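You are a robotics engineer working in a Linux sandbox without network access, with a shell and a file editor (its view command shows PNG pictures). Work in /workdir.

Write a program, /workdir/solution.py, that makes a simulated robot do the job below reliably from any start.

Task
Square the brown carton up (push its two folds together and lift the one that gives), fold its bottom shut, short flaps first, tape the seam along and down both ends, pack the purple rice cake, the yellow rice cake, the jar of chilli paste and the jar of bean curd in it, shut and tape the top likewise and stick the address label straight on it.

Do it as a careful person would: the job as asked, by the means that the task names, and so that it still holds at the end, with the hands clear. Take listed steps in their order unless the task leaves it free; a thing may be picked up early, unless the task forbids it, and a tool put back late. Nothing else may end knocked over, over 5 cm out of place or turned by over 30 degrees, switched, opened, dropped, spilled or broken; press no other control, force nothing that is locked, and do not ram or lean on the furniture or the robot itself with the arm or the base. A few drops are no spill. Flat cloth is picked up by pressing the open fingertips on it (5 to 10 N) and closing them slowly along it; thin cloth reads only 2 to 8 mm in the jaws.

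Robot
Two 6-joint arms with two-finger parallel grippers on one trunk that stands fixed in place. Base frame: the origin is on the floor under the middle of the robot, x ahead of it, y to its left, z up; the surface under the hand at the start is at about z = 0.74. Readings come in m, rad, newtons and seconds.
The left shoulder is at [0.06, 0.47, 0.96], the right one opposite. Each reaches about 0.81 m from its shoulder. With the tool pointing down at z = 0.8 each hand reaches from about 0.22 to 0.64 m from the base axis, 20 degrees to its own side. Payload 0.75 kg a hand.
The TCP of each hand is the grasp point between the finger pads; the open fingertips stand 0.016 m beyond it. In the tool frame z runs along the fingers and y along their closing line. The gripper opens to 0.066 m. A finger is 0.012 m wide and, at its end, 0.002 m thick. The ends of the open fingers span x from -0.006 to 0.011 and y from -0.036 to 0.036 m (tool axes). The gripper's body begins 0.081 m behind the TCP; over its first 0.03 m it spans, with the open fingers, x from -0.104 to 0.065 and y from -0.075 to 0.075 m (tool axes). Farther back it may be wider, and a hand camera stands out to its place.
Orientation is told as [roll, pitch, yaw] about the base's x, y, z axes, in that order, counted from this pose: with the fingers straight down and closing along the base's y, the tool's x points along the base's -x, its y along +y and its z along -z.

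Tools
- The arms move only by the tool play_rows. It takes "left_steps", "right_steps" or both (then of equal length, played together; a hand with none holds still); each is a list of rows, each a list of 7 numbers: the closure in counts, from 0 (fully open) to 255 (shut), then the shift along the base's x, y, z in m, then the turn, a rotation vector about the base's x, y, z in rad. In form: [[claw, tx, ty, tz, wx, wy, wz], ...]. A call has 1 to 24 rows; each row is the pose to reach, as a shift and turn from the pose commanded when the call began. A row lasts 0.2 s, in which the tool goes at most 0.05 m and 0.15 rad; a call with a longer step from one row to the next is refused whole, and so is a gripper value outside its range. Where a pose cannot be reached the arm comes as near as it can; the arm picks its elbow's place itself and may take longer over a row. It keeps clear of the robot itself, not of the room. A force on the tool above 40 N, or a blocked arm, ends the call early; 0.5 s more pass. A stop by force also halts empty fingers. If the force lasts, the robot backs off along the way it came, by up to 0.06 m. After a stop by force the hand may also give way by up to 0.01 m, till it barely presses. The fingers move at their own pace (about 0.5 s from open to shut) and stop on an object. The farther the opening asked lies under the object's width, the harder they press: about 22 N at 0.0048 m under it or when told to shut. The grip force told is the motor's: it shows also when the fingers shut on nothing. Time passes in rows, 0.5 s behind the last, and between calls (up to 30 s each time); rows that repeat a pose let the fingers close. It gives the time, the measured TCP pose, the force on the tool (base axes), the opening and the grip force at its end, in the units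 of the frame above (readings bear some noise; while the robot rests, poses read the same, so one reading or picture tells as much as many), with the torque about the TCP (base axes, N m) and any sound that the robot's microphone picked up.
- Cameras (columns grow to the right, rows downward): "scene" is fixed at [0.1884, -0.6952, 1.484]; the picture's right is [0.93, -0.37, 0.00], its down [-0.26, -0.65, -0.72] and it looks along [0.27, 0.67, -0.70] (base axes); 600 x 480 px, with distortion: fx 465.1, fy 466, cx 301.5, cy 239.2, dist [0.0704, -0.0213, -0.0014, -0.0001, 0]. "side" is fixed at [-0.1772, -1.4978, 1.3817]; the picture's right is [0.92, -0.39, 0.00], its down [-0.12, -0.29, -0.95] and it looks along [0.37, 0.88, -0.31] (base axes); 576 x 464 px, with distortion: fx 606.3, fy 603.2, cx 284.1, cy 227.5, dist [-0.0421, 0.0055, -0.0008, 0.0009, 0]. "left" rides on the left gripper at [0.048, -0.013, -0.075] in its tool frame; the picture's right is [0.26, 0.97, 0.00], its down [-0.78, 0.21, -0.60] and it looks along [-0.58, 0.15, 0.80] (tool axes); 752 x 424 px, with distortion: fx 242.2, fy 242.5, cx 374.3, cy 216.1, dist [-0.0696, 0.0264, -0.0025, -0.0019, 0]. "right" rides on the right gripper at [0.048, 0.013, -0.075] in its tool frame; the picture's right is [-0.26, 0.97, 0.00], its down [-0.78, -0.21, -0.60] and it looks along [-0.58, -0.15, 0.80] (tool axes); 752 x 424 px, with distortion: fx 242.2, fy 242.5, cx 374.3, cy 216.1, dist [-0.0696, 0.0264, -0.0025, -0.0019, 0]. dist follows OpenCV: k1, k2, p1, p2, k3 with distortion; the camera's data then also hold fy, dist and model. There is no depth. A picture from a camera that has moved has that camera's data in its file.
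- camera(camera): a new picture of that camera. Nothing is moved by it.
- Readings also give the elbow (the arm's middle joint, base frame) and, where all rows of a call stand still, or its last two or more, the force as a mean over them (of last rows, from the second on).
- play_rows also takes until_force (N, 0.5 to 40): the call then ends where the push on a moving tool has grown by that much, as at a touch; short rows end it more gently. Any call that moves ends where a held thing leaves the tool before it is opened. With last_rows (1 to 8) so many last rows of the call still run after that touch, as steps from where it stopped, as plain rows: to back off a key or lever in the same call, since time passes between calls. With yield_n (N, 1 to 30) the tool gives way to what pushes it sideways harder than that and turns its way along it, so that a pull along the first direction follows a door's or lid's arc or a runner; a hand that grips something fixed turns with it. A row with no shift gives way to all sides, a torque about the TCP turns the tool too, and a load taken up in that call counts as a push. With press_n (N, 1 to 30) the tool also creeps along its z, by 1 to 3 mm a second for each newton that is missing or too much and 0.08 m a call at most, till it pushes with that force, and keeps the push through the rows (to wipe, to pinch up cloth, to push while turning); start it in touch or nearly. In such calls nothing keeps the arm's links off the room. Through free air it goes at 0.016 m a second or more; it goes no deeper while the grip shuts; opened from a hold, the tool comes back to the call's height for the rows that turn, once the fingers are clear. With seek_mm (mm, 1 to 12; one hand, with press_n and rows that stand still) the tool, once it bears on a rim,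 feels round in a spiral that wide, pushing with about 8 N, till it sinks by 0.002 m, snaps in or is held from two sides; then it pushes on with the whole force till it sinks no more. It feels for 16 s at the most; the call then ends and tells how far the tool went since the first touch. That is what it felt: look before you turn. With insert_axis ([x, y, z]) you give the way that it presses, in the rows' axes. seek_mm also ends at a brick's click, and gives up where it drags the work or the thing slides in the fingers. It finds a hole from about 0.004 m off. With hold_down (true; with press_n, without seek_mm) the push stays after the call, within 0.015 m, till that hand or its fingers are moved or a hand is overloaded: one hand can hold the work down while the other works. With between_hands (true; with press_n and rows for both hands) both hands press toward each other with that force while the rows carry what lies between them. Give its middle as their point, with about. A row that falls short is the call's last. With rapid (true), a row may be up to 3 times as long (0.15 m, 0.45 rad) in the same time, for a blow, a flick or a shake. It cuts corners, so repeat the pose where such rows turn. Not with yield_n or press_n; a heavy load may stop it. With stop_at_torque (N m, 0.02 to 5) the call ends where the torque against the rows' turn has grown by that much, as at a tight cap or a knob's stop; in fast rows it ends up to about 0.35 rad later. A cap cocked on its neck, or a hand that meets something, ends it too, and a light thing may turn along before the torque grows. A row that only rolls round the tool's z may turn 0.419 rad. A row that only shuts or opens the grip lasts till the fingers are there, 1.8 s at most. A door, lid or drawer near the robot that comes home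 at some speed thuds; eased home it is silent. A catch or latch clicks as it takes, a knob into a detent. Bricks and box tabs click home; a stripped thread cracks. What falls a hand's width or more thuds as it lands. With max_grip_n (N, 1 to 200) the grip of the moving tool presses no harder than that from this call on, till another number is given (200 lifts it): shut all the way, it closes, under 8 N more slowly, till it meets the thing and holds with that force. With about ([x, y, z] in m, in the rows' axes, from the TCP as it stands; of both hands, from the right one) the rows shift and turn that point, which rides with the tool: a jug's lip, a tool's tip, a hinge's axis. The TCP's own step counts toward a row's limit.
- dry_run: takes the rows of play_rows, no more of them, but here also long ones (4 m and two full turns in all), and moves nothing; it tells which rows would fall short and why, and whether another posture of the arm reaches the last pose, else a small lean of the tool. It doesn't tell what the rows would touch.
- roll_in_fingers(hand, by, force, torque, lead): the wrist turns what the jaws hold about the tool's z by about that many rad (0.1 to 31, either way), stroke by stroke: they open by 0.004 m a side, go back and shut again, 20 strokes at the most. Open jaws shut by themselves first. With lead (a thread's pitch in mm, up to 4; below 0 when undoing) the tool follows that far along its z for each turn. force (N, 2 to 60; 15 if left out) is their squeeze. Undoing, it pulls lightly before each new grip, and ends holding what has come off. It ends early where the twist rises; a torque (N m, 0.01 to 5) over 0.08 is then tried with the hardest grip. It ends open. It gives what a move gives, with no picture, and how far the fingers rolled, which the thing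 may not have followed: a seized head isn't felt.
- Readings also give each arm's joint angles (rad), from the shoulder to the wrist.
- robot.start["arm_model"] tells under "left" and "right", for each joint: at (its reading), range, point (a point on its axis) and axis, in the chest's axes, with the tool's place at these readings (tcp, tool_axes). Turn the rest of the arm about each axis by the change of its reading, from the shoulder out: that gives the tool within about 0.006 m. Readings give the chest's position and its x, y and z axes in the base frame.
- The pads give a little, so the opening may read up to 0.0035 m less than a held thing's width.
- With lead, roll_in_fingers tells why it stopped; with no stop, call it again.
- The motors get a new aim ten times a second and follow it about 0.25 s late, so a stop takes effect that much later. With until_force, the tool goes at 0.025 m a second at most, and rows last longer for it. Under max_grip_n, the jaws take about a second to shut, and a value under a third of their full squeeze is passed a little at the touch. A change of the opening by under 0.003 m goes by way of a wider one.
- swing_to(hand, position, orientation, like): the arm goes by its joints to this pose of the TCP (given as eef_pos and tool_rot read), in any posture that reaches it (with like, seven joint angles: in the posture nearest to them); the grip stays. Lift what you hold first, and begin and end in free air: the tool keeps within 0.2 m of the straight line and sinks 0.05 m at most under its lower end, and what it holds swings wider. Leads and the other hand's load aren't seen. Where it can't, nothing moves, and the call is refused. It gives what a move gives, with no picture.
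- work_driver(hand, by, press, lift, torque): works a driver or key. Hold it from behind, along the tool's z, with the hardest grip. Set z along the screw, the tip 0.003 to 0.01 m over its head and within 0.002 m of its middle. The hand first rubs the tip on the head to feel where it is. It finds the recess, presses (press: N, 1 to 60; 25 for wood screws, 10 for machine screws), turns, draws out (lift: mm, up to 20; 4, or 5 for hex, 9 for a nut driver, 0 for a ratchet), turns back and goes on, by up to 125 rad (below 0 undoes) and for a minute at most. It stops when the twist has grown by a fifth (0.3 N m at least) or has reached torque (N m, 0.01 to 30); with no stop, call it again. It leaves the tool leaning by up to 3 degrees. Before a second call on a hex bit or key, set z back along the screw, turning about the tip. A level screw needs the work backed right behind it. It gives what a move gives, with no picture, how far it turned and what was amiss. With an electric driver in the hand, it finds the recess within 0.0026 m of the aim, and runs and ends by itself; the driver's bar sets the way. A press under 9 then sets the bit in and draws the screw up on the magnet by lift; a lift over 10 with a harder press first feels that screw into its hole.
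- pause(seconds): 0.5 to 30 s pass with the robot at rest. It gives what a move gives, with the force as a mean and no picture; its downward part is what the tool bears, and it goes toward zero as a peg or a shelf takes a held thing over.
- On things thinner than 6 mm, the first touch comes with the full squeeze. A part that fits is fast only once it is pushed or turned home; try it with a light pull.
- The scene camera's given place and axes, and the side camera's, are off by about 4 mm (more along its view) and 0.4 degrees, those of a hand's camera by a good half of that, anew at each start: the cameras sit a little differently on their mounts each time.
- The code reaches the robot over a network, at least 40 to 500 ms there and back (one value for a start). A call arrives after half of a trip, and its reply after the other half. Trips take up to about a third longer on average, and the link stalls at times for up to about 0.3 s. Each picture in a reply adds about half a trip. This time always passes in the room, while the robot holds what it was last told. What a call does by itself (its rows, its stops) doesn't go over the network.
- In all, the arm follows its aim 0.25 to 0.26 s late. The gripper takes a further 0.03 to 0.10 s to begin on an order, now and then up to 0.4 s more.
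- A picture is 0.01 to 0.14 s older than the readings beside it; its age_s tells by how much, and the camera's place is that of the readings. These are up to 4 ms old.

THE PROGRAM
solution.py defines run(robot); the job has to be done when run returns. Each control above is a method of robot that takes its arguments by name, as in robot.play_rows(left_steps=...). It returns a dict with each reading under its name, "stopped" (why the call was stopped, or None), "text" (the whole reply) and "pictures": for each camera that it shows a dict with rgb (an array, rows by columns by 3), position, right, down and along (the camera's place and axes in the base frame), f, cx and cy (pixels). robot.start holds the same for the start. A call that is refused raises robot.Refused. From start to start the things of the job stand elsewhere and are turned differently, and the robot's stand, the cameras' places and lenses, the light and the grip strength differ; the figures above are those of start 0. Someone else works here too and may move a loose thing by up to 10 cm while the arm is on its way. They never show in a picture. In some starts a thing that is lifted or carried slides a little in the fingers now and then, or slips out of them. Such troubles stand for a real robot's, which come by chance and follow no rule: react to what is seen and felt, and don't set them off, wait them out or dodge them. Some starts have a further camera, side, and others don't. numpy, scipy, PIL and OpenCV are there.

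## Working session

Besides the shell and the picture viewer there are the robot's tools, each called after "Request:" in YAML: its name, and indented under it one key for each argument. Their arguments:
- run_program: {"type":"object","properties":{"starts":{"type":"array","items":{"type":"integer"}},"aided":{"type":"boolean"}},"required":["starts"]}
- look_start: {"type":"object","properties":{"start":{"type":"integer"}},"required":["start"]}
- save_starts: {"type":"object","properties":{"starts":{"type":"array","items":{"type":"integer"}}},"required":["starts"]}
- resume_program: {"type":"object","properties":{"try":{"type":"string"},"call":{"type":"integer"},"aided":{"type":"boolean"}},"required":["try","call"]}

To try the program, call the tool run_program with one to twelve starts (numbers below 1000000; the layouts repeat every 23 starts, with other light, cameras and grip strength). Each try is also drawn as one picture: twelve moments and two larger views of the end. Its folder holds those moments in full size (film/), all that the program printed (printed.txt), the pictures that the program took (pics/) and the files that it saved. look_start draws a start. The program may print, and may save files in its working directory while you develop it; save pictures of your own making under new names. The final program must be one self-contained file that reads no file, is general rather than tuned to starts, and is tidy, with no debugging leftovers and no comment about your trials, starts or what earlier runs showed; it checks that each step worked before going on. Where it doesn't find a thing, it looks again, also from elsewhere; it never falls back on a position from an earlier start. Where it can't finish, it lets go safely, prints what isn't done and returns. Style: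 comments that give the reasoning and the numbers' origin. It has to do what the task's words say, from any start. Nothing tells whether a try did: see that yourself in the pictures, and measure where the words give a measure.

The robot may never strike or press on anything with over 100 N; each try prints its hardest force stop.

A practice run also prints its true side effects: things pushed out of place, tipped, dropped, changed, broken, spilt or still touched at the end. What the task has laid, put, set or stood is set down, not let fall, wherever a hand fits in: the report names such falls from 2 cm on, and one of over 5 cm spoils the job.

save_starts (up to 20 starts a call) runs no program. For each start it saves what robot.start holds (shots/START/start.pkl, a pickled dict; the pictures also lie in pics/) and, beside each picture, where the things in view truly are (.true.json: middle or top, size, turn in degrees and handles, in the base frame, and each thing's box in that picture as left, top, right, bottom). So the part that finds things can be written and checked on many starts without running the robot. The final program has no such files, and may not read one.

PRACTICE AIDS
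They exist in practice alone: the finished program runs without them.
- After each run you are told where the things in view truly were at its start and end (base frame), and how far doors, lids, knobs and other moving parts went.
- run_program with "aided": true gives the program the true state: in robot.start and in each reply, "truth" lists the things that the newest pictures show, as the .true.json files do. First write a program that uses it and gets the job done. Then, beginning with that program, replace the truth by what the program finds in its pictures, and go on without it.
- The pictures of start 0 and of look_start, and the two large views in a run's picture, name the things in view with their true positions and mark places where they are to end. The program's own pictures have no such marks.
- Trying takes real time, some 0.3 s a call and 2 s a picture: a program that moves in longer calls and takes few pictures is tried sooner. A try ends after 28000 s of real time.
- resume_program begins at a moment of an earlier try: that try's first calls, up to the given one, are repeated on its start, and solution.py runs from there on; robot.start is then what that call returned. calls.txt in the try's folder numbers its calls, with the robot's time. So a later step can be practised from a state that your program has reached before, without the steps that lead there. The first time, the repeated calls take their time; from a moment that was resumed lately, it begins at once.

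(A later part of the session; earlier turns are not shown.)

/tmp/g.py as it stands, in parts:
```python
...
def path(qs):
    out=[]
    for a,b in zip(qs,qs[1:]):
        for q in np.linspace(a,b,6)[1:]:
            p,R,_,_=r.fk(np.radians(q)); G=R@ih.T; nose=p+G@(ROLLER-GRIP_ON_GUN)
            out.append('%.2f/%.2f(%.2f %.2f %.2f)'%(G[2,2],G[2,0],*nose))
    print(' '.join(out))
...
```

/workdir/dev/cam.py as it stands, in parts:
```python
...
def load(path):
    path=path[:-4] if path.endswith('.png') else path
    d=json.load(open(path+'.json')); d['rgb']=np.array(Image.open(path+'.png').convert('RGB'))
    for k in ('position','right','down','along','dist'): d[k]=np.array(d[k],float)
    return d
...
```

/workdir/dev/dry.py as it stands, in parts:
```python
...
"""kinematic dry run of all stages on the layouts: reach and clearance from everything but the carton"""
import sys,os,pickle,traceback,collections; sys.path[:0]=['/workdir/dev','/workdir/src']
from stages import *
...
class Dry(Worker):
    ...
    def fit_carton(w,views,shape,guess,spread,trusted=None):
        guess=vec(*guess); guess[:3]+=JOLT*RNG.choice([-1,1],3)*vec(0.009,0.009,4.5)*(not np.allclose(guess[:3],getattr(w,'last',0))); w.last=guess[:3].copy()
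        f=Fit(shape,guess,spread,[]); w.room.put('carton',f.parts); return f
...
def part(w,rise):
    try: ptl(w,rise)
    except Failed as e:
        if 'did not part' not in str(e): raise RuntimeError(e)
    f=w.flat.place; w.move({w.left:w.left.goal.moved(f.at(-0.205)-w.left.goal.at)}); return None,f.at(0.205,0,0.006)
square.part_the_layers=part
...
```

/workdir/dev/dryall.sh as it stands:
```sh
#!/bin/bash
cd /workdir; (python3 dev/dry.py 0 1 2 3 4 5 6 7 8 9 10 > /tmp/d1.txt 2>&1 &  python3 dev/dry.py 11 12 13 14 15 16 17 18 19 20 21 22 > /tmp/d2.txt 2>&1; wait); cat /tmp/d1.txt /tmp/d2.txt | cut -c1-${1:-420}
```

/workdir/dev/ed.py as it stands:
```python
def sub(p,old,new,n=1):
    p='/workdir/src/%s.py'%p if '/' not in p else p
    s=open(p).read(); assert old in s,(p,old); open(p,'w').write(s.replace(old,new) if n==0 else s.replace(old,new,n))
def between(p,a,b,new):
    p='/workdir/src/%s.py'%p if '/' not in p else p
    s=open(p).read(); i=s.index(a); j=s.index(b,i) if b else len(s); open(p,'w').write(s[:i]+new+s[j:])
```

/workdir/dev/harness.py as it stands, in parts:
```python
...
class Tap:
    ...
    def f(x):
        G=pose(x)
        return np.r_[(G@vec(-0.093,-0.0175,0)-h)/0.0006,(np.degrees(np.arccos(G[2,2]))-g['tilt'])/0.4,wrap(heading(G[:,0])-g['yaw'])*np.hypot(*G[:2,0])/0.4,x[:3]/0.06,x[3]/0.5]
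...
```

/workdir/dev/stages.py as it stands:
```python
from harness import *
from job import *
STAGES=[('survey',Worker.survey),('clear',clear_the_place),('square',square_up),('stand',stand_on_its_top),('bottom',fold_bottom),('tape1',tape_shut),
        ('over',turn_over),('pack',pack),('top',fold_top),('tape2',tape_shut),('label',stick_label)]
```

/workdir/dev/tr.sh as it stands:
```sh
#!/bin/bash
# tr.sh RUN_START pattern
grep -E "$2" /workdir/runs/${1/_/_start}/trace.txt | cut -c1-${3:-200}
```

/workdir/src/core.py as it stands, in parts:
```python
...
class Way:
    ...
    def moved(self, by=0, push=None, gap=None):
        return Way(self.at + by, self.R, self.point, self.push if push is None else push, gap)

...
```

```bash
cd /workdir; cat > /tmp/e3.py <<'EOF'
import sys; sys.path.insert(0,'/workdir/dev')
from ed import *
d='/workdir/dev/dry.py'
sub(d,"guess=vec(*guess); guess[:3]+=","guess=vec(*guess[0]); guess[:3]+=")
sub(d,"; return None,f.at(0.205,0,0.006)","; w.tube=f.moved(u=-WIDTH/2),22")
EOF
python3 /tmp/e3.py; sed -n '70,120p' dev/dry.py; JOLT=1 dev/dryall.sh 260
```

```text
    finally: tape.outlines_of=o
tape.bare_spots=bare
import label
label.see_label=lambda w,shape,spread,views: np.zeros(len(spread))
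Thing.search0=Thing.search
Thing.search=lambda s,views,*a,**k: Thing.search0(s,views,*a,**k) if views else True
import goods
def counted(w,thing,f=goods.move_aside): f(w,thing)
goods.move_aside=counted; import pack as packmod; sys.modules['pack'].move_aside=counted
if __name__=='__main__':
  for s in [int(a) for a in sys.argv[1:]] or range(23):
    P=layout(s); w=Dry(Fake(s)); w.worst={}; w.busy=[]; w.table=P['table']; NOTES=[]
    for k,t in w.things.items():
        if P[k] is not None: w.note(t,Place(*P[k]))
    for name,f in STAGES[1:]:
        try: f(w)
        except Exception as e:
            NOTES.append('FAILED %s %r %s'%(name,e,['%s:%d'%(os.path.basename(f.filename)[:-3],f.lineno) for f in traceback.extract_tb(e.__traceback__)][1:4])); break
    print(s,'t=%.0f'%w.robot.t,'flat %.2f'%w.plan.flat.centre[1],'pack %.3f'%w.plan.packing.centre[1],*NOTES,'|',*['%s/%s/%s %d'%(*k,d*1e3) for k,d in w.worst.items() if d<-0.005],flush=True)
0 t=759 flat -0.13 pack -0.025 | stand_on_its_top/r/slab -10
1 t=798 flat -0.09 pack -0.025 |
2 t=772 flat -0.17 pack -0.075 | take_label/l/slab -21
3 t=789 flat -0.10 pack -0.025 |
4 t=768 flat -0.07 pack -0.025 |
5 t=774 flat -0.13 pack -0.025 | stand_on_its_top/l/slab -10
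6 t=781 flat -0.13 pack -0.025 |
7 t=819 flat -0.13 pack -0.025 | stand_on_its_top/r/slab -10
8 t=785 flat -0.13 pack -0.025 | stand_on_its_top/r/slab -10
9 t=778 flat -0.13 pack -0.025 |
10 t=818 flat -0.13 pack -0.025 | stand_on_its_top/l/slab -10
11 t=755 flat -0.07 pack -0.025 |
12 t=789 flat -0.18 pack -0.025 |
13 t=805 flat -0.07 pack -0.025 | slide_flat/r/gun -5 part_the_layers/r/gun -9
14 t=788 flat -0.15 pack -0.025 | stand_on_its_top/r/slab -10
15 t=778 flat -0.12 pack -0.025 | stand_on_its_top/r/slab -10
16 t=754 flat -0.09 pack -0.025 |
17 t=777 flat -0.07 pack -0.025 | part_the_layers/r/gun -6 stand_on_its_top/l/slab -10
18 t=734 flat -0.13 pack -0.025 |
19 t=770 flat -0.13 pack -0.025 |
20 t=766 flat -0.07 pack -0.025 | stand_on_its_top/l/slab -10
21 t=773 flat -0.13 pack -0.025 | stand_on_its_top/r/slab -10
22 t=771 flat -0.13 pack -0.025 |
```

```bash
cd /workdir; cat solution.py
```

```text
import sys; sys.path.insert(0,'/workdir/dev')
from watch import *
def run(robot):
    watch()
    run_stages(robot,STAGES,Worker)
```

Request:
run_program:
  starts: [0,2,5,11,12,14]
  aided: true

```text
start 0: the program ran to its end; ended at 891 s after 501 calls; force stops 0; side effects: none; picture: runs/074_start0/film.png
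truly, at the start (base frame, m): brown carton middle [0.426, -0.101, 0.742], turned -90.0 degrees; purple rice cake middle [0.363, 0.127, 0.758], turned -103.0 degrees; brown carton inside top [0.376, -0.101, 0.828], turned -90.0 degrees; yellow rice cake middle [0.367, 0.222, 0.758], turned -82.0 degrees; jar of chilli paste middle [0.335, 0.339, 0.769], turned -65.0 degrees; jar of bean curd middle [0.529, 0.121, 0.769], turned 94.0 degrees; address label middle [0.617, 0.247, 0.815], turned -68.0 degrees; brown carton left bottom flap middle [0.331, -0.066, 0.749], turned to 0.0 degrees (shut 90.0, open 0.0); brown carton front bottom flap middle [0.327, -0.101, 0.742], turned to 0.0 degrees (shut 90.0, open 0.0); label feeder middle [0.641, 0.257, 0.777], turned -68.0 degrees; brown carton left wall middle [0.426, -0.066, 0.749], turned to 2.0 degrees (shut 90.0, open 0.0); brown carton back bottom flap middle [0.327, -0.271, 0.752], turned to 0.0 degrees (shut 90.0, open 0.0); brown carton right bottom flap middle [0.331, -0.306, 0.745], turned to -0.0 degrees (shut 90.0, open 0.0); brown carton back wall middle [0.426, -0.271, 0.752], turned to 178.0 degrees (shut 90.0, open 0.0); brown carton left top flap middle [0.521, -0.065, 0.749], turned to 0.0 degrees (shut 90.0, open 0.0); brown carton front top flap middle [0.525, -0.101, 0.742], turned to 0.0 degrees (shut 90.0, open 0.0)
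truly, at the end (base frame, m): brown carton middle [0.344, -0.091, 0.797], turned 147.0 degrees; purple rice cake middle [0.331, -0.039, 0.765], turned -124.0 degrees; brown carton inside top [0.391, -0.018, 0.748], turned 147.0 degrees; yellow rice cake middle [0.386, 0.025, 0.764], turned 60.0 degrees; jar of chilli paste middle [0.426, -0.093, 0.776], turned -85.0 degrees; jar of bean curd middle [0.481, -0.024, 0.776], turned 114.0 degrees; address label middle [0.43, 0.022, 0.855], turned -122.0 degrees; red tape gun middle [0.463, -0.474, 0.769], turned 10.0 degrees; brown carton front top flap middle [0.368, -0.055, 0.853], turned to 90.2 degrees (shut 90.0, open 0.0); brown carton left top flap middle [0.457, -0.061, 0.849], turned to 90.0 degrees (shut 90.0, open 0.0); brown carton right top flap middle [0.325, 0.025, 0.849], turned to 90.0 degrees (shut 90.0, open 0.0)
truly, parts that move: brown carton left bottom flap turns from 90 (shut) to 0 (open) degrees: 0 at the start, -2.3 to 153.7 on the way, 89.7 at the end; brown carton front bottom flap turns from 90 (shut) to 0 (open) degrees: 0 at the start, 0 to 90.4 on the way, 90 at the end; brown carton left wall turns from 90 (shut) to 0 (open) degrees: 2 at the start, 2 to 135 on the way, 89.4 at the end; brown carton back bottom flap turns from 90 (shut) to 0 (open) degrees: 0 at the start, 0 to 90.4 on the way, 90 at the end; brown carton right bottom flap turns from 90 (shut) to 0 (open) degrees: -0 at the start, -0.2 to 154.7 on the way, 89.7 at the end; brown carton back wall turns from 90 (shut) to 0 (open) degrees: 178 at the start, 45 to 178 on the way, 90.6 at the end; brown carton left top flap turns from 90 (shut) to 0 (open) degrees: 0 at the start, 0 to 96.3 on the way, 90 at the end; brown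 carton front top flap turns from 90 (shut) to 0 (open) degrees: 0 at the start, -53.5 to 90.3 on the way, 90.2 at the end
survey@7 clear@28  107 (overbend:158) a hand finds nothing to bear on
 107 FAILED in square  square:198 square:158
square@107 stand@120 bottom@155 tape1@241 over@264  522 route of left short by 12 mm in ['pack', 'put_in']
pack@334 top@360 tape2@448  848 label ('5,-8,7', array([-3.,  4., -7., -7.])) true ('26,42,66', 88, 35)
 851 label ('8,6,4', array([-0., -0., -8., -7.])) true ('29,54,63', -89, 36)
 854 label ('6,-4,3', array([ 0.,  0., -7., -7.])) true ('28,48,61', -88, 36)
 887 label ('11,14', array([1.])) true ('11,57,0', -89, 0)
label@501

start 2: the program ran to its end; ended at 369 s after 253 calls; force stops 0; side effects: pc carton left is still touched; picture: runs/074_start2/film.png
truly, at the start (base frame, m): brown carton middle [0.395, -0.072, 0.742], turned -88.0 degrees; purple rice cake middle [0.24, 0.118, 0.758], turned -81.0 degrees; brown carton inside top [0.346, -0.074, 0.828], turned -88.0 degrees; yellow rice cake middle [0.298, 0.314, 0.758], turned -73.0 degrees; jar of chilli paste middle [0.257, 0.216, 0.769], turned 61.0 degrees; jar of bean curd middle [0.562, 0.224, 0.769], turned -27.0 degrees; address label middle [0.411, 0.146, 0.815], turned -73.0 degrees; red tape gun middle [0.474, -0.486, 0.769], turned -4.0 degrees; label feeder middle [0.436, 0.154, 0.777], turned -73.0 degrees; brown carton right wall middle [0.401, -0.277, 0.745], turned to 2.0 degrees (shut 90.0, open 0.0); brown carton right bottom flap middle [0.307, -0.28, 0.745], turned to -0.0 degrees (shut 90.0, open 0.0); brown carton back wall middle [0.4, -0.242, 0.752], turned to 178.0 degrees (shut 90.0, open 0.0); brown carton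 right top flap middle [0.496, -0.274, 0.745], turned to -0.0 degrees (shut 90.0, open 0.0); brown carton back bottom flap middle [0.302, -0.245, 0.752], turned to 0.0 degrees (shut 90.0, open 0.0); brown carton back top flap middle [0.499, -0.239, 0.752], turned to 0.0 degrees (shut 90.0, open 0.0)
truly, at the end (base frame, m): brown carton middle [0.44, -0.156, 0.742], turned -84.0 degrees; purple rice cake middle [0.413, 0.418, 0.758], turned -89.0 degrees; brown carton inside top [0.39, -0.161, 0.828], turned -84.0 degrees; yellow rice cake middle [0.421, 0.32, 0.758], turned -88.0 degrees; jar of chilli paste middle [0.257, 0.216, 0.769], turned 61.0 degrees; jar of bean curd middle [0.562, 0.224, 0.769], turned -27.0 degrees; address label middle [0.393, 0.165, 0.815], turned -86.0 degrees; brown carton left wall middle [0.435, -0.11, 0.785], turned to 27.5 degrees (shut 90.0, open 0.0); brown carton back wall middle [0.455, -0.305, 0.824], turned to 152.5 degrees (shut 90.0, open 0.0); brown carton back top flap middle [0.553, -0.295, 0.824], turned to 0.1 degrees (shut 90.0, open 0.0); brown carton left top flap middle [0.529, -0.101, 0.785], turned to 0.0 degrees (shut 90.0, open 0.0); brown carton left bottom flap middle [0.34, -0.12, 0.785], turned to 0.0 degrees (shut 90.0, open 0.0); brown carton front top flap middle [0.538, -0.146, 0.742], turned to 0.6 degrees (shut 90.0, open 0.0); brown carton right wall middle [0.459, -0.351, 0.781], turned to 27.5 degrees (shut 90.0, open 0.0); brown carton right top flap middle [0.554, -0.341, 0.781], turned to -0.0 degrees (shut 90.0, open 0.0); brown carton front bottom flap middle [0.341, -0.166, 0.742], turned to 0.3 degrees (shut 90.0, open 0.0)
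truly, parts that move: brown carton right wall turns from 90 (shut) to 0 (open) degrees: 2 at the start, 2 to 97.1 on the way, 27.5 at the end; brown carton right bottom flap turns from 90 (shut) to 0 (open) degrees: -0 at the start, -0 to 0.1 on the way, 0 at the end; brown carton back wall turns from 90 (shut) to 0 (open) degrees: 178 at the start, 82.9 to 178 on the way, 152.5 at the end; brown carton right top flap turns from 90 (shut) to 0 (open) degrees: -0 at the start, -0 to 0.1 on the way, -0 at the end; brown carton back bottom flap turns from 90 (shut) to 0 (open) degrees: 0 at the start, 0 to 0.2 on the way, 0.2 at the end; brown carton back top flap turns from 90 (shut) to 0 (open) degrees: 0 at the start, 0 to 0.1 on the way, 0.1 at the end; brown carton front bottom flap turns from 90 (shut) to 0 (open) degrees: 0 at the start, 0 to 0.4 on the way, 0.3 at the end; brown carton left bottom flap turns from 90 (shut) to 0 (open) degrees: 0 at the start, 0 to 0 on the way, 0 at the end
survey@7   27 ! set_aside:140 stopped in row 1 (left hand): the held thing left the tool; the commanded pose is now the measured one
  27 (set_aside:140) the left hand lost what it held
  27 FAILED in clear  goods:162 goods:150 goods:140
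clear@41  110 (part_the_layers:87) the carton's layers did not part
 160 (part_the_layers:87) the carton's layers did not part
 196 (part_the_layers:87) the carton's layers did not part
 271 (overbend:158) a hand finds nothing to bear on
 271 FAILED in square  square:198 square:158
 322 (overbend:158) a hand finds nothing to bear on
 322 FAILED in square  square:198 square:158
 367 (overbend:153) a hand finds nothing to bear on
 367 FAILED in square  square:198 square:153

start 5: the program ran to its end; ended at 819 s after 384 calls; force stops 0; side effects: pc carton back top is still touched; pc carton front top is still touched; picture: runs/074_start5/film.png
truly, at the start (base frame, m): brown carton middle [0.484, -0.044, 0.742], turned -91.0 degrees; purple rice cake middle [0.392, 0.159, 0.758], turned -83.0 degrees; brown carton inside top [0.434, -0.043, 0.828], turned -91.0 degrees; yellow rice cake middle [0.404, 0.274, 0.758], turned 85.0 degrees; jar of chilli paste middle [0.506, 0.132, 0.769], turned 2.0 degrees; jar of bean curd middle [0.672, 0.121, 0.769], turned 78.0 degrees; address label middle [0.621, 0.283, 0.815], turned -104.0 degrees; brown carton front bottom flap middle [0.385, -0.042, 0.742], turned to 0.0 degrees (shut 90.0, open 0.0); brown carton left bottom flap middle [0.389, -0.007, 0.749], turned to 0.0 degrees (shut 90.0, open 0.0); brown carton back bottom flap middle [0.381, -0.212, 0.752], turned to 0.0 degrees (shut 90.0, open 0.0); brown carton right bottom flap middle [0.384, -0.247, 0.745], turned to -0.0 degrees (shut 90.0, open 0.0); brown carton left wall middle [0.484, -0.009, 0.749], turned to 2.0 degrees (shut 90.0, open 0.0); brown carton back wall middle [0.48, -0.214, 0.752], turned to 178.0 degrees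 (shut 90.0, open 0.0); brown carton right wall middle [0.479, -0.249, 0.745], turned to 2.0 degrees (shut 90.0, open 0.0); label feeder middle [0.646, 0.276, 0.777], turned -104.0 degrees; brown carton left top flap middle [0.579, -0.011, 0.749], turned to 0.0 degrees (shut 90.0, open 0.0)
truly, at the end (base frame, m): brown carton middle [0.351, -0.058, 0.797], turned 160.0 degrees; purple rice cake middle [0.334, -0.011, 0.765], turned -113.0 degrees; brown carton inside top [0.381, 0.024, 0.748], turned 160.0 degrees; yellow rice cake middle [0.362, 0.067, 0.765], turned 66.0 degrees; jar of chilli paste middle [0.438, -0.053, 0.776], turned 41.0 degrees; jar of bean curd middle [0.468, 0.024, 0.776], turned 85.0 degrees; address label middle [0.621, 0.283, 0.815], turned -104.0 degrees; brown carton back top flap middle [0.407, 0.101, 0.896], turned to 6.1 degrees (shut 90.0, open 0.0); brown carton left top flap middle [0.459, -0.007, 0.873], turned to 57.3 degrees (shut 90.0, open 0.0); brown carton front top flap middle [0.348, -0.065, 0.895], turned to -9.7 degrees (shut 90.0, open 0.0); brown carton left wall middle [0.494, -0.018, 0.797], turned to 88.8 degrees (shut 90.0, open 0.0); brown carton back wall middle [0.408, 0.106, 0.798], turned to 91.2 degrees (shut 90.0, open 0.0); brown carton right top flap middle [0.306, 0.052, 0.853], turned to 84.7 degrees (shut 90.0, open 0.0); brown carton left bottom flap middle [0.453, -0.004, 0.745], turned to 89.8 degrees (shut 90.0, open 0.0); brown carton front bottom flap middle [0.366, -0.017, 0.742], turned to 90.0 degrees (shut 90.0, open 0.0); brown carton right wall middle [0.265, 0.067, 0.798], turned to 88.8 degrees (shut 90.0, open 0.0)
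truly, parts that move: brown carton front bottom flap turns from 90 (shut) to 0 (open) degrees: 0 at the start, -1.7 to 90.3 on the way, 90 at the end; brown carton left bottom flap turns from 90 (shut) to 0 (open) degrees: 0 at the start, 0 to 151 on the way, 89.8 at the end; brown carton back bottom flap turns from 90 (shut) to 0 (open) degrees: 0 at the start, 0 to 90.3 on the way, 90 at the end; brown carton right bottom flap turns from 90 (shut) to 0 (open) degrees: -0 at the start, -0.3 to 149.6 on the way, 89.8 at the end; brown carton left wall turns from 90 (shut) to 0 (open) degrees: 2 at the start, 2 to 135 on the way, 88.8 at the end; brown carton back wall turns from 90 (shut) to 0 (open) degrees: 178 at the start, 45 to 178 on the way, 91.2 at the end; brown carton right wall turns from 90 (shut) to 0 (open) degrees: 2 at the start, 2 to 135 on the way, 88.8 at the end; brown carton left top flap turns from 90 (shut) to 0 (open) degrees: 0 at the start, 0 to 79.4 on the way, 57.3 at the end
survey@7   38 find jar of bean curd [0.68 0.14 1.26] err 7,17,0 80/1.00
clear@31  146 carton [ 0.437 -0.118] [-90.  91.] 219/0.71 true u4 v4 yaw0 tilt0 bbf=0 btf=0 bw=87 lbf=0 ltf=0 lw=93 rbf=0 rtf=-0 rw=93
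square@77 stand@91 bottom@137 tape1@229 over@243  616 find jar of bean curd NOT FOUND [  0.436   0.386 153.   ]
 619 find jar of bean curd [0.43 0.4  3.3 ] err -3,12,0 151/1.00
pack@317  704 (fold_long_flaps:48) a long flap jams on a short one
 704 FAILED in top  fold:144 fold:48
 759 (fold_long_flaps:48) a long flap jams on a short one
 759 FAILED in top  fold:144 fold:48
 817 (fold_long_flaps:48) a long flap jams on a short one
 817 FAILED in top  fold:144 fold:48

start 11: the program ran to its end; ended at 947 s after 519 calls; force stops 0; side effects: none; picture: runs/074_start11/film.png
truly, at the start (base frame, m): purple rice cake middle [0.327, 0.215, 0.758], turned 73.0 degrees; brown carton inside top [0.307, -0.025, 0.828], turned -72.0 degrees; yellow rice cake middle [0.289, 0.351, 0.758], turned 104.0 degrees; jar of chilli paste middle [0.463, 0.211, 0.769], turned 165.0 degrees; jar of bean curd middle [0.542, 0.175, 0.769], turned 178.0 degrees; address label middle [0.523, 0.341, 0.815], turned -84.0 degrees; brown carton left wall middle [0.344, 0.023, 0.749], turned to 2.0 degrees (shut 90.0, open 0.0); brown carton left top flap middle [0.434, 0.052, 0.749], turned to 0.0 degrees (shut 90.0, open 0.0); brown carton left bottom flap middle [0.253, -0.005, 0.749], turned to 0.0 degrees (shut 90.0, open 0.0); brown carton front top flap middle [0.449, 0.02, 0.742], turned to 0.0 degrees (shut 90.0, open 0.0); brown carton front bottom flap middle [0.26, -0.04, 0.742], turned to 0.0 degrees (shut 90.0, open 0.0); label feeder middle [0.549, 0.343, 0.777], turned -84.0 degrees; brown carton back wall middle [0.406, -0.172, 0.752], turned to 178.0 degrees (shut 90.0, open 0.0); brown carton back top flap middle [0.5, -0.142, 0.752], turned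 to 0.0 degrees (shut 90.0, open 0.0); brown carton back bottom flap middle [0.312, -0.202, 0.752], turned to 0.0 degrees (shut 90.0, open 0.0); brown carton right wall middle [0.417, -0.206, 0.745], turned to 2.0 degrees (shut 90.0, open 0.0)
truly, at the end (base frame, m): brown carton middle [0.353, -0.092, 0.797], turned 150.0 degrees; purple rice cake middle [0.338, -0.038, 0.765], turned 58.0 degrees; brown carton inside top [0.396, -0.017, 0.748], turned 150.0 degrees; yellow rice cake middle [0.378, 0.029, 0.765], turned 55.0 degrees; jar of chilli paste middle [0.441, -0.094, 0.776], turned 126.0 degrees; jar of bean curd middle [0.48, -0.02, 0.776], turned -165.0 degrees; address label middle [0.424, 0.021, 0.856], turned -118.0 degrees; red tape gun middle [0.508, -0.352, 0.769], turned 2.0 degrees; label feeder middle [0.549, 0.343, 0.777], turned -84.0 degrees; brown carton front top flap middle [0.374, -0.055, 0.853], turned to 90.2 degrees (shut 90.0, open 0.0); brown carton left top flap middle [0.463, -0.056, 0.849], turned to 89.9 degrees (shut 90.0, open 0.0); brown carton right top flap middle [0.327, 0.023, 0.849], turned to 89.9 degrees (shut 90.0, open 0.0)
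truly, parts that move: brown carton left wall turns from 90 (shut) to 0 (open) degrees: 2 at the start, 2 to 135 on the way, 89.3 at the end; brown carton left top flap turns from 90 (shut) to 0 (open) degrees: 0 at the start, -0.6 to 90 on the way, 89.9 at the end; brown carton left bottom flap turns from 90 (shut) to 0 (open) degrees: 0 at the start, -5.8 to 148.1 on the way, 89.7 at the end; brown carton front top flap turns from 90 (shut) to 0 (open) degrees: 0 at the start, -54.5 to 90.3 on the way, 90.2 at the end; brown carton front bottom flap turns from 90 (shut) to 0 (open) degrees: 0 at the start, -0.6 to 90.3 on the way, 90 at the end; brown carton back wall turns from 90 (shut) to 0 (open) degrees: 178 at the start, 45 to 178 on the way, 90.7 at the end; brown carton back top flap turns from 90 (shut) to 0 (open) degrees: 0 at the start, -52.1 to 90.3 on the way, 90.2 at the end; brown carton back bottom flap turns from 90 (shut) to 0 (open) degrees: 0 at the start, -1.3 to 90.4 on the way, 90 at the end
survey@7 clear@19   67 (part_the_layers:87) the carton's layers did not part
 128 (overbend:158) a hand finds nothing to bear on
 128 FAILED in square  square:198 square:158
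square@122 stand@136 bottom@172  309 find tape gun [ 0.51 -0.34  4.32] err 6,14,3 97/0.80
 311 find tape gun [ 0.51 -0.33  4.47] err 9,18,3 95/0.77
 314 find tape gun [ 0.51 -0.33  4.2 ] err 6,18,3 134/0.93
tape1@264 over@288 pack@354 top@381  723 find tape gun [ 0.51 -0.33  4.85] err 6,18,3 105/0.80
 726 find tape gun [ 0.51 -0.33  5.15] err 7,18,3 129/0.91
tape2@472  901 label ('3,-7,4', array([-3.,  1., -7., -6.])) true ('25,40,61', 88, 36)
 907 label ('1,3,2', array([-1.,  1., -5., -7.])) true ('23,54,56', -89, 36)
 942 label ('5,7', array([2.])) true ('5,48,1', -88, 0)
label@519

start 12: the program ran to its end; ended at 1247 s after 772 calls; force stops 0; side effects: none; picture: runs/074_start12/film.png
truly, at the start (base frame, m): brown carton middle [0.268, -0.081, 0.742], turned -84.0 degrees; purple rice cake middle [0.284, 0.106, 0.758], turned -84.0 degrees; brown carton inside top [0.219, -0.086, 0.828], turned -84.0 degrees; yellow rice cake middle [0.315, 0.249, 0.758], turned 160.0 degrees; jar of chilli paste middle [0.469, 0.104, 0.769], turned -98.0 degrees; jar of bean curd middle [0.545, -0.028, 0.769], turned -179.0 degrees; address label middle [0.549, 0.219, 0.815], turned -93.0 degrees; brown carton left top flap middle [0.359, -0.037, 0.749], turned to 0.0 degrees (shut 90.0, open 0.0); brown carton front top flap middle [0.367, -0.071, 0.742], turned to 0.0 degrees (shut 90.0, open 0.0); brown carton left wall middle [0.265, -0.046, 0.749], turned to 2.0 degrees (shut 90.0, open 0.0); brown carton back top flap middle [0.383, -0.24, 0.752], turned to 0.0 degrees (shut 90.0, open 0.0); brown carton left bottom flap middle [0.17, -0.056, 0.749], turned to 0.0 degrees (shut 90.0, open 0.0); brown carton back wall middle [0.285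, -0.25, 0.752], turned to 178.0 degrees (shut 90.0, open 0.0); brown carton front bottom flap middle [0.17, -0.091, 0.742], turned to 0.0 degrees (shut 90.0, open 0.0); brown carton right top flap middle [0.383, -0.276, 0.745], turned to -0.0 degrees (shut 90.0, open 0.0); brown carton right wall middle [0.289, -0.285, 0.745], turned to 2.0 degrees (shut 90.0, open 0.0)
truly, at the end (base frame, m): brown carton middle [0.339, -0.091, 0.797], turned 152.0 degrees; purple rice cake middle [0.328, -0.042, 0.765], turned 66.0 degrees; brown carton inside top [0.379, -0.014, 0.748], turned 152.0 degrees; yellow rice cake middle [0.376, 0.029, 0.764], turned -107.0 degrees; jar of chilli paste middle [0.433, -0.091, 0.776], turned -145.0 degrees; jar of bean curd middle [0.471, -0.012, 0.776], turned -70.0 degrees; address label middle [0.405, 0.025, 0.856], turned -117.0 degrees; red tape gun middle [0.486, -0.499, 0.769], turned 20.0 degrees; brown carton front top flap middle [0.359, -0.053, 0.853], turned to 90.1 degrees (shut 90.0, open 0.0); brown carton right top flap middle [0.309, 0.023, 0.849], turned to 90.0 degrees (shut 90.0, open 0.0); brown carton left top flap middle [0.448, -0.051, 0.849], turned to 90.0 degrees (shut 90.0, open 0.0); brown carton back top flap middle [0.398, 0.025, 0.853], turned to 90.3 degrees (shut 90.0, open 0.0)
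truly, parts that move: brown carton left top flap turns from 90 (shut) to 0 (open) degrees: 0 at the start, -1.7 to 105.2 on the way, 90 at the end; brown carton front top flap turns from 90 (shut) to 0 (open) degrees: 0 at the start, -55.1 to 90.3 on the way, 90.1 at the end; brown carton left wall turns from 90 (shut) to 0 (open) degrees: 2 at the start, 2 to 135 on the way, 89.4 at the end; brown carton back top flap turns from 90 (shut) to 0 (open) degrees: 0 at the start, -53.9 to 90.3 on the way, 90.3 at the end; brown carton left bottom flap turns from 90 (shut) to 0 (open) degrees: 0 at the start, -0.5 to 156.3 on the way, 89.7 at the end; brown carton back wall turns from 90 (shut) to 0 (open) degrees: 178 at the start, 45 to 178 on the way, 90.6 at the end; brown carton front bottom flap turns from 90 (shut) to 0 (open) degrees: 0 at the start, 0 to 90.4 on the way, 90 at the end; brown carton right top flap turns from 90 (shut) to 0 (open) degrees: -0 at the start, -0 to 139.3 on the way, 90 at the end
survey@7 clear@47  133 (overbend:158) a hand finds nothing to bear on
 133 FAILED in square  square:198 square:158
 169 (overbend:153) a hand finds nothing to bear on
 169 FAILED in square  square:198 square:153
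square@179 stand@195 bottom@230  493 bare ['122,-12']
 493 (tape_shut:233) the tape leaves a part of the seam bare
 493 FAILED in tape1  tape:233
 646 bare ['122,-12', '122,-30']
 646 (tape_shut:233) the tape leaves a part of the seam bare
 646 FAILED in tape1  tape:233
tape1@518 over@534 pack@600 top@629 tape2@721 1204 label ('0,-6,4', array([ 0., -0., -5., -7.])) true ('18,38,63', -88, 36)
1208 label ('3,6,5', array([ -1.,   0., -11.,  -5.])) true ('22,47,65', -88, 35)
1211 label ('2,-5,6', array([ 1.,  0., -6., -8.])) true ('21,41,65', -87, 35)
1243 label ('6,8', array([1.])) true ('4,48,1', -89, 0)
label@772

start 14: the program ran to its end; ended at 321 s after 183 calls; force stops 0; side effects: pc carton back bottom is still touched; pc carton front bottom is still touched; picture: runs/074_start14/film.png
truly, at the start (base frame, m): brown carton middle [0.369, -0.099, 0.742], turned -96.0 degrees; purple rice cake middle [0.296, 0.112, 0.758], turned 103.0 degrees; brown carton inside top [0.319, -0.094, 0.828], turned -96.0 degrees; yellow rice cake middle [0.406, 0.332, 0.758], turned 145.0 degrees; jar of chilli paste middle [0.331, 0.205, 0.769], turned -95.0 degrees; jar of bean curd middle [0.616, 0.048, 0.769], turned 50.0 degrees; address label middle [0.56, 0.173, 0.815], turned -64.0 degrees; brown carton left wall middle [0.372, -0.064, 0.749], turned to 2.0 degrees (shut 90.0, open 0.0); brown carton left top flap middle [0.467, -0.074, 0.749], turned to 0.0 degrees (shut 90.0, open 0.0); brown carton front top flap middle [0.467, -0.109, 0.742], turned to 0.0 degrees (shut 90.0, open 0.0); brown carton left bottom flap middle [0.278, -0.055, 0.749], turned to 0.0 degrees (shut 90.0, open 0.0); brown carton front bottom flap middle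 [0.27, -0.089, 0.742], turned to 0.0 degrees (shut 90.0, open 0.0); brown carton back wall middle [0.352, -0.268, 0.752], turned to 178.0 degrees (shut 90.0, open 0.0); brown carton back top flap middle [0.45, -0.278, 0.752], turned to 0.0 degrees (shut 90.0, open 0.0); brown carton back bottom flap middle [0.253, -0.258, 0.752], turned to 0.0 degrees (shut 90.0, open 0.0); brown carton right wall middle [0.348, -0.304, 0.745], turned to 2.0 degrees (shut 90.0, open 0.0)
truly, at the end (base frame, m): brown carton middle [0.34, -0.137, 0.885], turned -31.0 degrees; purple rice cake middle [0.537, 0.334, 0.758], turned 177.0 degrees; brown carton inside top [0.386, -0.062, 0.933], turned -31.0 degrees; yellow rice cake middle [0.406, 0.332, 0.758], turned 145.0 degrees; jar of chilli paste middle [0.331, 0.205, 0.769], turned -95.0 degrees; jar of bean curd middle [0.291, 0.336, 0.769], turned -33.0 degrees; address label middle [0.556, 0.175, 0.815], turned -66.0 degrees; brown carton back bottom flap middle [0.434, 0.01, 0.98], turned to 2.1 degrees (shut 90.0, open 0.0); brown carton front bottom flap middle [0.343, -0.132, 0.984], turned to 4.4 degrees (shut 90.0, open 0.0); brown carton back wall middle [0.433, 0.009, 0.881], turned to 91.2 degrees (shut 90.0, open 0.0); brown carton left bottom flap middle [0.318, -0.021, 0.947], turned to 74.2 degrees (shut 90.0, open 0.0); brown carton right bottom flap middle [0.465, -0.109, 0.965], turned to 45.7 degrees (shut 90.0, open 0.0); brown carton left wall middle [0.283, 0.0, 0.883], turned to 88.8 degrees (shut 90.0, open 0.0); brown carton right wall middle [0.491, -0.127, 0.883], turned to 88.8 degrees (shut 90.0, open 0.0); brown carton back top flap middle [0.432, 0.007, 0.783], turned to 2.0 degrees (shut 90.0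, open 0.0); brown carton front top flap middle [0.339, -0.138, 0.786], turned to 1.1 degrees (shut 90.0, open 0.0)
truly, parts that move: brown carton left wall turns from 90 (shut) to 0 (open) degrees: 2 at the start, 2 to 135 on the way, 88.8 at the end; brown carton left top flap turns from 90 (shut) to 0 (open) degrees: 0 at the start, 0 to 0 on the way, -0 at the end; brown carton front top flap turns from 90 (shut) to 0 (open) degrees: 0 at the start, -3.2 to 3.5 on the way, 1.1 at the end; brown carton left bottom flap turns from 90 (shut) to 0 (open) degrees: 0 at the start, -1.6 to 122.2 on the way, 74.2 at the end; brown carton front bottom flap turns from 90 (shut) to 0 (open) degrees: 0 at the start, -3.7 to 4.4 on the way, 4.4 at the end; brown carton back wall turns from 90 (shut) to 0 (open) degrees: 178 at the start, 45 to 178 on the way, 91.2 at the end; brown carton back top flap turns from 90 (shut) to 0 (open) degrees: 0 at the start, 0 to 4.6 on the way, 2 at the end; brown carton back bottom flap turns from 90 (shut) to 0 (open) degrees: 0 at the start, -12.7 to 2.1 on the way, 2.1 at the end
survey@7   42 find jar of bean curd [ 0.62  0.06 -1.07] err 2,13,0 78/1.00
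clear@30 square@78 stand@92  200 (fold_bottom:108) a hand does not get in between the long flaps
 200 FAILED in bottom  fold:108
 230 (fold_bottom:108) a hand does not get in between the long flaps
 230 FAILED in bottom  fold:108
 320 (fold_long_flaps:48) a long flap jams on a short one
 320 FAILED in bottom  fold:115 fold:48
```

```bash
cd /workdir; dev/tr.sh 074_0 "raise_the|overbend|FAILED|carton \[" 120 | sed -n 6,24p; echo; dev/tr.sh 074_12 "overbend|take_hold|FAILED|carton \[|bw=" 120 | sed -n 1,30p
```

```text
  83 #57 raise_the_walls:129 l p446.0,38.9,743.9 e6,6,0 F1,5,-1 w30 | r p448.6,-338.5,854.7 e3,-3,2 F0,-6,0 w30
  84 #58 raise_the_walls:129 l p446.7,15.1,742.2 e6,7,-2 F0,7,0 w30 | r p447.7,-345.0,871.1 e2,-3,3 F0,-3,0 w30
  86 #59 raise_the_walls:129 l p447.1,12.8,742.7 e6,6,-1 F2,7,2 w30 | r p447.9,-326.5,885.6 e3,-3,4 F-1,-5,1 w30
  87 #60 raise_the_walls:129 l p444.6,7.3,743.1 e4,1,-1 F2,1,-2 w30 | r p447.6,-304.3,899.6 e3,-2,7 F-1,-4,2 w30
  88 #61 raise_the_walls:129 l p443.2,5.3,743.6 e2,0,0 F0,5,1 w30 | r p447.7,-282.8,907.7 e4,-2,8 F-3,-5,8 w30
  89 #62 raise_the_walls:129 l p443.0,4.8,744.0 e2,0,0 F1,4,2 w30 | r p447.1,-254.7,913.3 e4,3,10 F-2,-3,9 w30
  91 #63 overbend:143 r p448.9,-253.6,913.4 e5,4,10 F0,-3,8 w66
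  95 #64 overbend:146 r p479.4,-251.4,912.7 e3,2,9 F5,0,6 w66
  97 #65 overbend:153 r p474.8,-166.5,923.8 e1,4,10 F-1,-2,15 w66
  98 #66 overbend:153 r p474.9,-174.0,924.0 e1,-1,2 F-1,-1,4 w66
 100 #67 overbend:155 l p436.2,193.5,911.2 e1,-1,-3 F3,-1,-1 w30
 104 #68 overbend:157 r p466.6,-54.8,869.9 e-4,-1,-9 F-4,-4,-1 w66
 105 #69 overbend:158 r p468.1,-55.7,863.9 e-3,-4,-13 F-5,-2,0 w66
 106 #70 overbend:158 r p466.6,-56.1,850.4 e-4,-4,-14 F1,0,1 w66
 107 #71 overbend:158 r p466.0,-56.8,836.9 e-5,-5,-13 F1,0,2 w66
 107 (overbend:158) a hand finds nothing to bear on
 107 FAILED in square  square:198 square:158
 118 carton [ 0.425 -0.058] [-87.  25.] 408/0.99 true u0 v-2 yaw-0 tilt0 bbf=0 btf=0 bw=154 fbf=1 lbf=0 ltf=0 lw=26 rbf=
 127 #87 raise_the_walls:129 l p422.1,81.9,741.1 e0,-2,-2 F3,-1,-1 w30 | r p439.4,-311.4,827.1 e-1,9,4 F0,-2,-1 w30

   4 find flat carton [  0.27  -0.16 -83.25] err -4,10,1 599/0.98
  89 find flat carton [  0.44  -0.14 -89.58]  402/0.97
  92 find flat carton [  0.45  -0.14 -89.73] err -1,4,0 457/0.94
 117 #82 overbend:143 r p455.7,-255.5,916.1 e8,2,13 F0,-3,10 w66
 122 #83 overbend:146 r p485.9,-255.4,914.5 e5,1,11 F4,-3,7 w66
 123 #84 overbend:153 r p480.9,-167.1,924.9 e0,5,11 F-2,-3,17 w66
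 124 #85 overbend:153 r p480.2,-175.2,924.0 e0,0,1 F0,-2,2 w66
 127 #86 overbend:155 l p452.8,193.2,910.1 e2,1,-3 F2,-1,-2 w30
 130 #87 overbend:157 r p476.5,-57.7,872.3 e-3,-1,-6 F-4,-3,-1 w66
 131 #88 overbend:158 r p477.4,-58.8,866.6 e-2,-5,-10 F-2,-3,1 w66
 132 #89 overbend:158 r p476.2,-58.7,852.7 e-4,-4,-14 F1,0,2 w66
 133 #90 overbend:158 r p476.5,-58.1,839.0 e-3,-4,-14 F0,0,2 w66
 133 (overbend:158) a hand finds nothing to bear on
 133 FAILED in square  square:198 square:158
 133 bbf=0 btf=0 bw=152 fbf=1 ftf=0 lbf=0 ltf=-0 lw=28
 144 carton [ 0.443 -0.136] [-88.  65.] 254/0.78 true u-52 v3 yaw-1 tilt0 bbf=0 btf=0 bw=153 fbf=1 lbf=0 ltf=-0 lw=27 rb
 147 #102 take_hold:112 l p437.4,13.4,810.1 e-1,2,0 F0,-1,1 w30 | r p450.7,-346.4,957.5 e1,0,-1 F-3,0,0 w66
 148 #103 take_hold:113 l p440.7,5.5,754.0 e2,-1,4 F-1,2,3 w30 | r p452.0,-343.0,895.0 e2,-1,-3 F0,-1,1 w66
 149 #104 take_hold:113 l p440.6,5.3,752.7 e2,-2,3 F1,0,2 w30 | r p447.7,-341.3,896.6 e-2,1,-2 F4,0,0 w66
 150 #105 take_hold:113 l p440.0,6.3,750.7 e1,-1,1 F2,-2,8 w30
 151 #106 take_hold:114 l p442.2,3.9,750.1 e3,-3,10 F-6,8,22 w29
 152 #107 take_hold:114 l p439.6,6.1,750.7 e1,-1,1 F5,-5,8 w31
 153 #108 take_hold:115 l p444.7,-2.7,750.7 e5,5,1 F-4,7,9 w30 | r p444.6,-320.8,887.5 e-5,6,-1 F1,0,1 w30
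 161 #117 overbend:143 r p443.9,-276.6,903.7 e-4,7,0 F-3,-2,0 w66
 165 #118 overbend:146 r p474.4,-267.6,901.9 e-6,8,-2 F2,1,-1 w66
 167 #119 overbend:153 r p469.6,-186.9,904.7 e-9,5,-9 F-3,-2,1 w66
 168 #120 overbend:153 r p468.9,-185.2,894.2 e-9,4,-10 F0,0,0 w66
 169 #121 overbend:153 r p468.7,-182.0,885.0 e-9,4,-9 F1,0,2 w66
 169 (overbend:153) a hand finds nothing to bear on
 169 FAILED in square  square:198 square:153
```

```bash
cd /workdir; dev/tr.sh 074_14 "bend|fold_bottom|carton \[" 140 | grep -v overbend| sed -n 2,20p
```

```text
  80 find flat carton [  0.44  -0.16 -87.2 ]  435/1.00
  84 find flat carton [  0.44  -0.16 -87.06] err 2,6,-1 452/0.93
 145 carton [ 0.42  -0.152] [-92.  93.] 318/0.87 true u-1 v1 yaw2 tilt0 bbf=0 btf=0 bw=87 lbf=0 ltf=-0 lw=93 rbf=0 rtf=0 rw=93
 173 carton [ 0.412 -0.087] [-91.  -3.  -7.  -3.  -0.] 353/0.90 true u-15 v-2 yaw-0 tilt90 bbf=0 bw=94 fbf=1 ftf=1 lbf=1 ltf=-0 lw=86 rbf=-1
 179 #93 fold_bottom:95 l p413.8,80.0,1042.1 e-1,-1,-3 F4,-3,1 w9 | r p408.8,-254.9,1043.3 e0,0,-2 F0,0,2 w10
 181 #94 fold_bottom:96 l p413.3,56.2,986.2 e-1,0,-1 F0,-1,1 w9 | r p409.5,-229.4,987.1 e0,1,0 F2,0,1 w10
 183 #95 bend:91 l p444.7,-1.4,956.9 e32,24,12 F0,13,11 w9 | r p430.4,-172.6,951.4 e20,-24,6 F-3,-16,12 w11
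 185 #96 bend:91 l p435.8,-9.1,933.4 e23,12,29 F0,5,16 w9 | r p410.7,-155.8,901.7 e0,-2,-3 F-4,-2,1 w11
 186 #97 bend:91 l p413.0,-25.7,942.2 e0,0,-3 F4,-4,4 w9 | r p406.7,-144.2,941.4 e-4,4,-4 F2,3,1 w10
 188 #98 bend:91 l p417.0,-27.2,946.0 e-4,-1,1 F-4,4,3 w9 | r p408.6,-145.9,941.7 e-2,3,-4 F3,2,1 w10
 189 #99 bend:91 l p427.0,-22.3,930.8 e6,-2,26 F-4,4,16 w10 | r p411.4,-155.1,902.6 e1,-1,-2 F0,1,1 w11
 191 #100 bend:91 l p417.8,-29.3,945.6 e-3,-3,0 F4,-6,4 w9 | r p405.3,-144.0,942.1 e-5,5,-3 F3,3,1 w10
 192 #101 bend:91 l p415.0,-25.2,946.5 e2,1,1 F5,-4,5 w9 | r p405.3,-143.9,942.2 e-5,5,-3 F2,4,2 w10
 193 #102 bend:91 l p420.0,-21.4,931.1 e7,-1,27 F-3,6,16 w10 | r p410.7,-155.0,901.9 e0,-1,-3 F-2,-1,1 w11
 195 #103 bend:91 l p411.2,-29.5,945.7 e-2,-4,0 F4,-7,4 w9 | r p406.3,-143.8,942.5 e-4,5,-3 F2,5,1 w11
 196 #104 bend:91 l p408.2,-25.2,946.7 e3,0,1 F5,-4,5 w9 | r p406.2,-143.6,942.6 e-5,5,-3 F3,4,2 w11
 197 #105 bend:91 l p411.7,-21.7,932.3 e7,-1,28 F-2,2,16 w9 | r p412.0,-154.7,902.6 e1,-1,-2 F-3,0,2 w11
 199 #106 bend:91 l p399.3,-29.3,941.1 e-6,-4,-4 F3,-6,3 w9 | r p404.4,-140.4,942.4 e-6,8,-3 F2,5,2 w11
 200 #107 bend:91 l p403.5,-30.7,944.4 e-9,-5,-1 F-5,3,2 w9 | r p405.8,-142.5,942.7 e-5,6,-3 F2,4,2 w11
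```

```bash
cd /workdir; dev/tr.sh 074_14 "FAILED|bw=|bend|drag|fold_bottom" 150 | sed -n '20,34p'; python3 dev/show.py 074_14 | cut -c1-900
```

```text
 192 #101 bend:91 l p415.0,-25.2,946.5 e2,1,1 F5,-4,5 w9 | r p405.3,-143.9,942.2 e-5,5,-3 F2,4,2 w10
 193 #102 bend:91 l p420.0,-21.4,931.1 e7,-1,27 F-3,6,16 w10 | r p410.7,-155.0,901.9 e0,-1,-3 F-2,-1,1 w11
 195 #103 bend:91 l p411.2,-29.5,945.7 e-2,-4,0 F4,-7,4 w9 | r p406.3,-143.8,942.5 e-4,5,-3 F2,5,1 w11
 196 #104 bend:91 l p408.2,-25.2,946.7 e3,0,1 F5,-4,5 w9 | r p406.2,-143.6,942.6 e-5,5,-3 F3,4,2 w11
 197 #105 bend:91 l p411.7,-21.7,932.3 e7,-1,28 F-2,2,16 w9 | r p412.0,-154.7,902.6 e1,-1,-2 F-3,0,2 w11
 199 #106 bend:91 l p399.3,-29.3,941.1 e-6,-4,-4 F3,-6,3 w9 | r p404.4,-140.4,942.4 e-6,8,-3 F2,5,2 w11
 200 #107 bend:91 l p403.5,-30.7,944.4 e-9,-5,-1 F-5,3,2 w9 | r p405.8,-142.5,942.7 e-5,6,-3 F2,4,2 w11
 200 (fold_bottom:108) a hand does not get in between the long flaps
 200 FAILED in bottom  fold:108
 200 bbf=0 btf=2 bw=91 fbf=-1 lbf=92 ltf=-0 lw=89 rbf=65 rw=89
 210 #115 fold_bottom:95 l p414.8,81.3,1041.6 e0,0,-3 F4,-4,1 w10 | r p409.7,-255.3,1044.0 e1,0,-1 F1,1,1 w11
 211 #116 fold_bottom:96 l p413.1,57.0,985.4 e-1,1,-2 F0,-1,2 w10 | r p408.7,-231.2,986.4 e-1,-1,-1 F0,0,1 w11
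 214 #117 bend:91 l p412.4,-25.4,946.0 e0,0,1 F-3,4,4 w11 | r p407.9,-148.3,941.7 e-3,0,-4 F-3,-1,0 w11
 216 #118 bend:91 l p418.7,-22.4,937.7 e6,-2,33 F-4,6,19 w10 | r p410.9,-155.1,902.2 e0,-1,-2 F-2,-1,1 w11
 217 #119 bend:91 l p411.3,-27.6,945.6 e-2,-2,0 F4,-5,4 w11 | r p407.5,-147.3,941.2 e-3,1,-4 F4,3,0 w11
000s 000l 000r 000_side 002l 003r 006l 007r 008s 011l 025l 047s 048l 049r 051s 052l 053r 094s 095l 096r 111s 112l 113r 131s 132l 133r 155s 156l 157r 179s 180l 181r 192s 193l 194r 204s 205l 206r 210s 211l 212r
```

```bash
cd /workdir; python3 dev/show.py 074_14 111 112 113 131 132 133 -c 3 -s 0.7
```

```text
(672, 1578, 3)
```

View /workdir/pics/t.png

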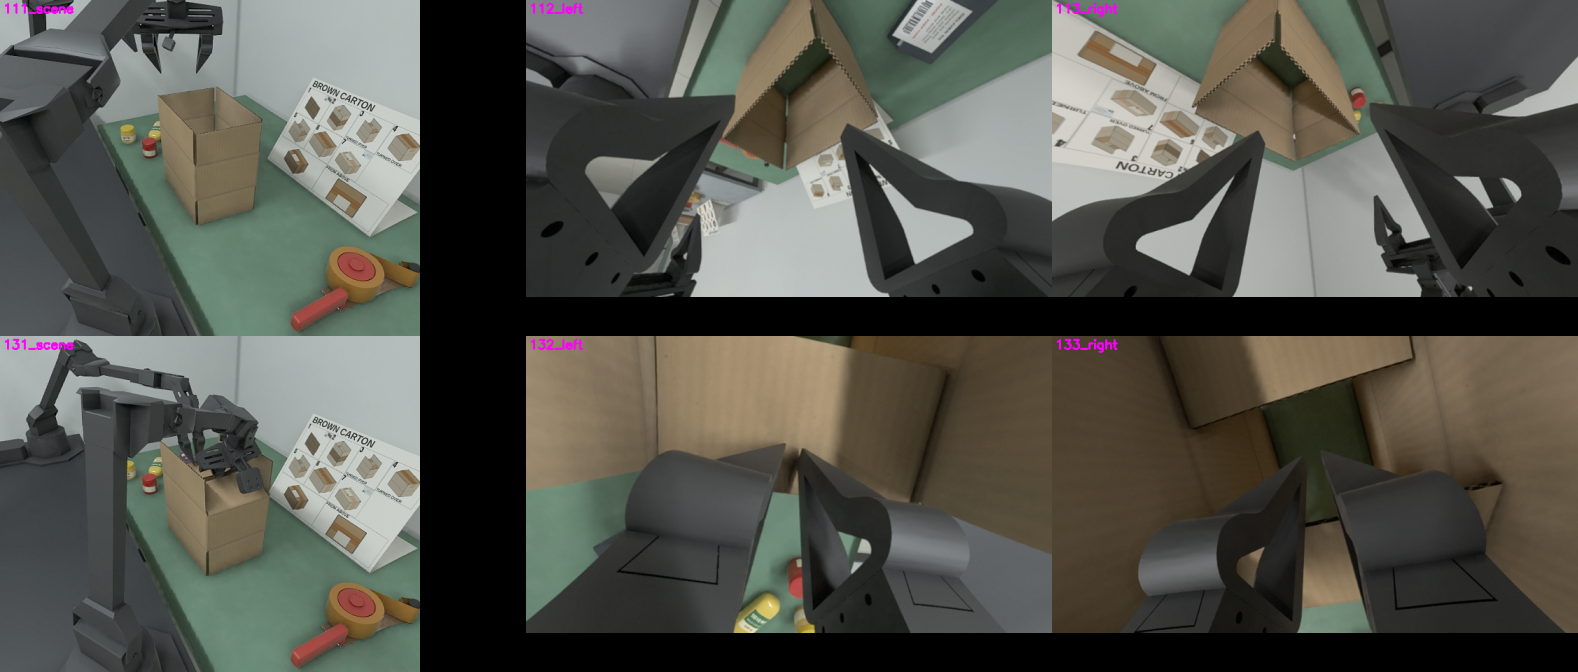

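```bash
cd /workdir; dev/tr.sh 074_14 "carton \[|bw=" 170 | sed -n '2,8p'; ls runs/074_start14 runs/074_start14/film; python3 - <<'EOF'
import json
print(list(json.load(open('/workdir/runs/074_start14/pics/131_scene.json')).keys()))
EOF
sed -n '112,118p' runs/074_start14/calls.txt | cut -c1-200
```

```text
  80 find flat carton [  0.44  -0.16 -87.2 ]  435/1.00
  84 find flat carton [  0.44  -0.16 -87.06] err 2,6,-1 452/0.93
 145 carton [ 0.42  -0.152] [-92.  93.] 318/0.87 true u-1 v1 yaw2 tilt0 bbf=0 btf=0 bw=87 lbf=0 ltf=-0 lw=93 rbf=0 rtf=0 rw=93
 173 carton [ 0.412 -0.087] [-91.  -3.  -7.  -3.  -0.] 353/0.90 true u-15 v-2 yaw-0 tilt90 bbf=0 bw=94 fbf=1 ftf=1 lbf=1 ltf=-0 lw=86 rbf=-1 rtf=0 rw=86
 200 bbf=0 btf=2 bw=91 fbf=-1 lbf=92 ltf=-0 lw=89 rbf=65 rw=89
 230 bbf=-0 bw=88 fbf=-2 ftf=1 lbf=75 ltf=-0 lw=92 rbf=46 rw=92
 272 carton [ 0.422 -0.161] [-92.  90.  90.  -0.  -3.] 232/0.80 true u10 v-4 yaw1 tilt90 bbf=-0 bw=89 fbf=-1 ftf=1 lbf=74 ltf=-0 lw=91 rbf=46 rw=91
runs/074_start14:
calls.txt
film
film.png
marks.pkl
pics
printed.txt
solution.py
trace.txt

runs/074_start14/film:
00_0s.png
01_26s.png
02_48s.png
03_75s.png
04_96s.png
05_128s.png
06_145s.png
07_173s.png
08_211s.png
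09_261s.png
10_292s.png
11_321s.png
['position', 'right', 'down', 'along', 'f', 'cx', 'cy', 'fy', 'dist', 'model', 'age_s']
112 204.4 s play_rows
113 205.8 s play_rows
114 208.1 s play_rows
115 209.9 s play_rows
116 211.3 s play_rows
117 214.0 s play_rows
118 215.5 s play_rows
```

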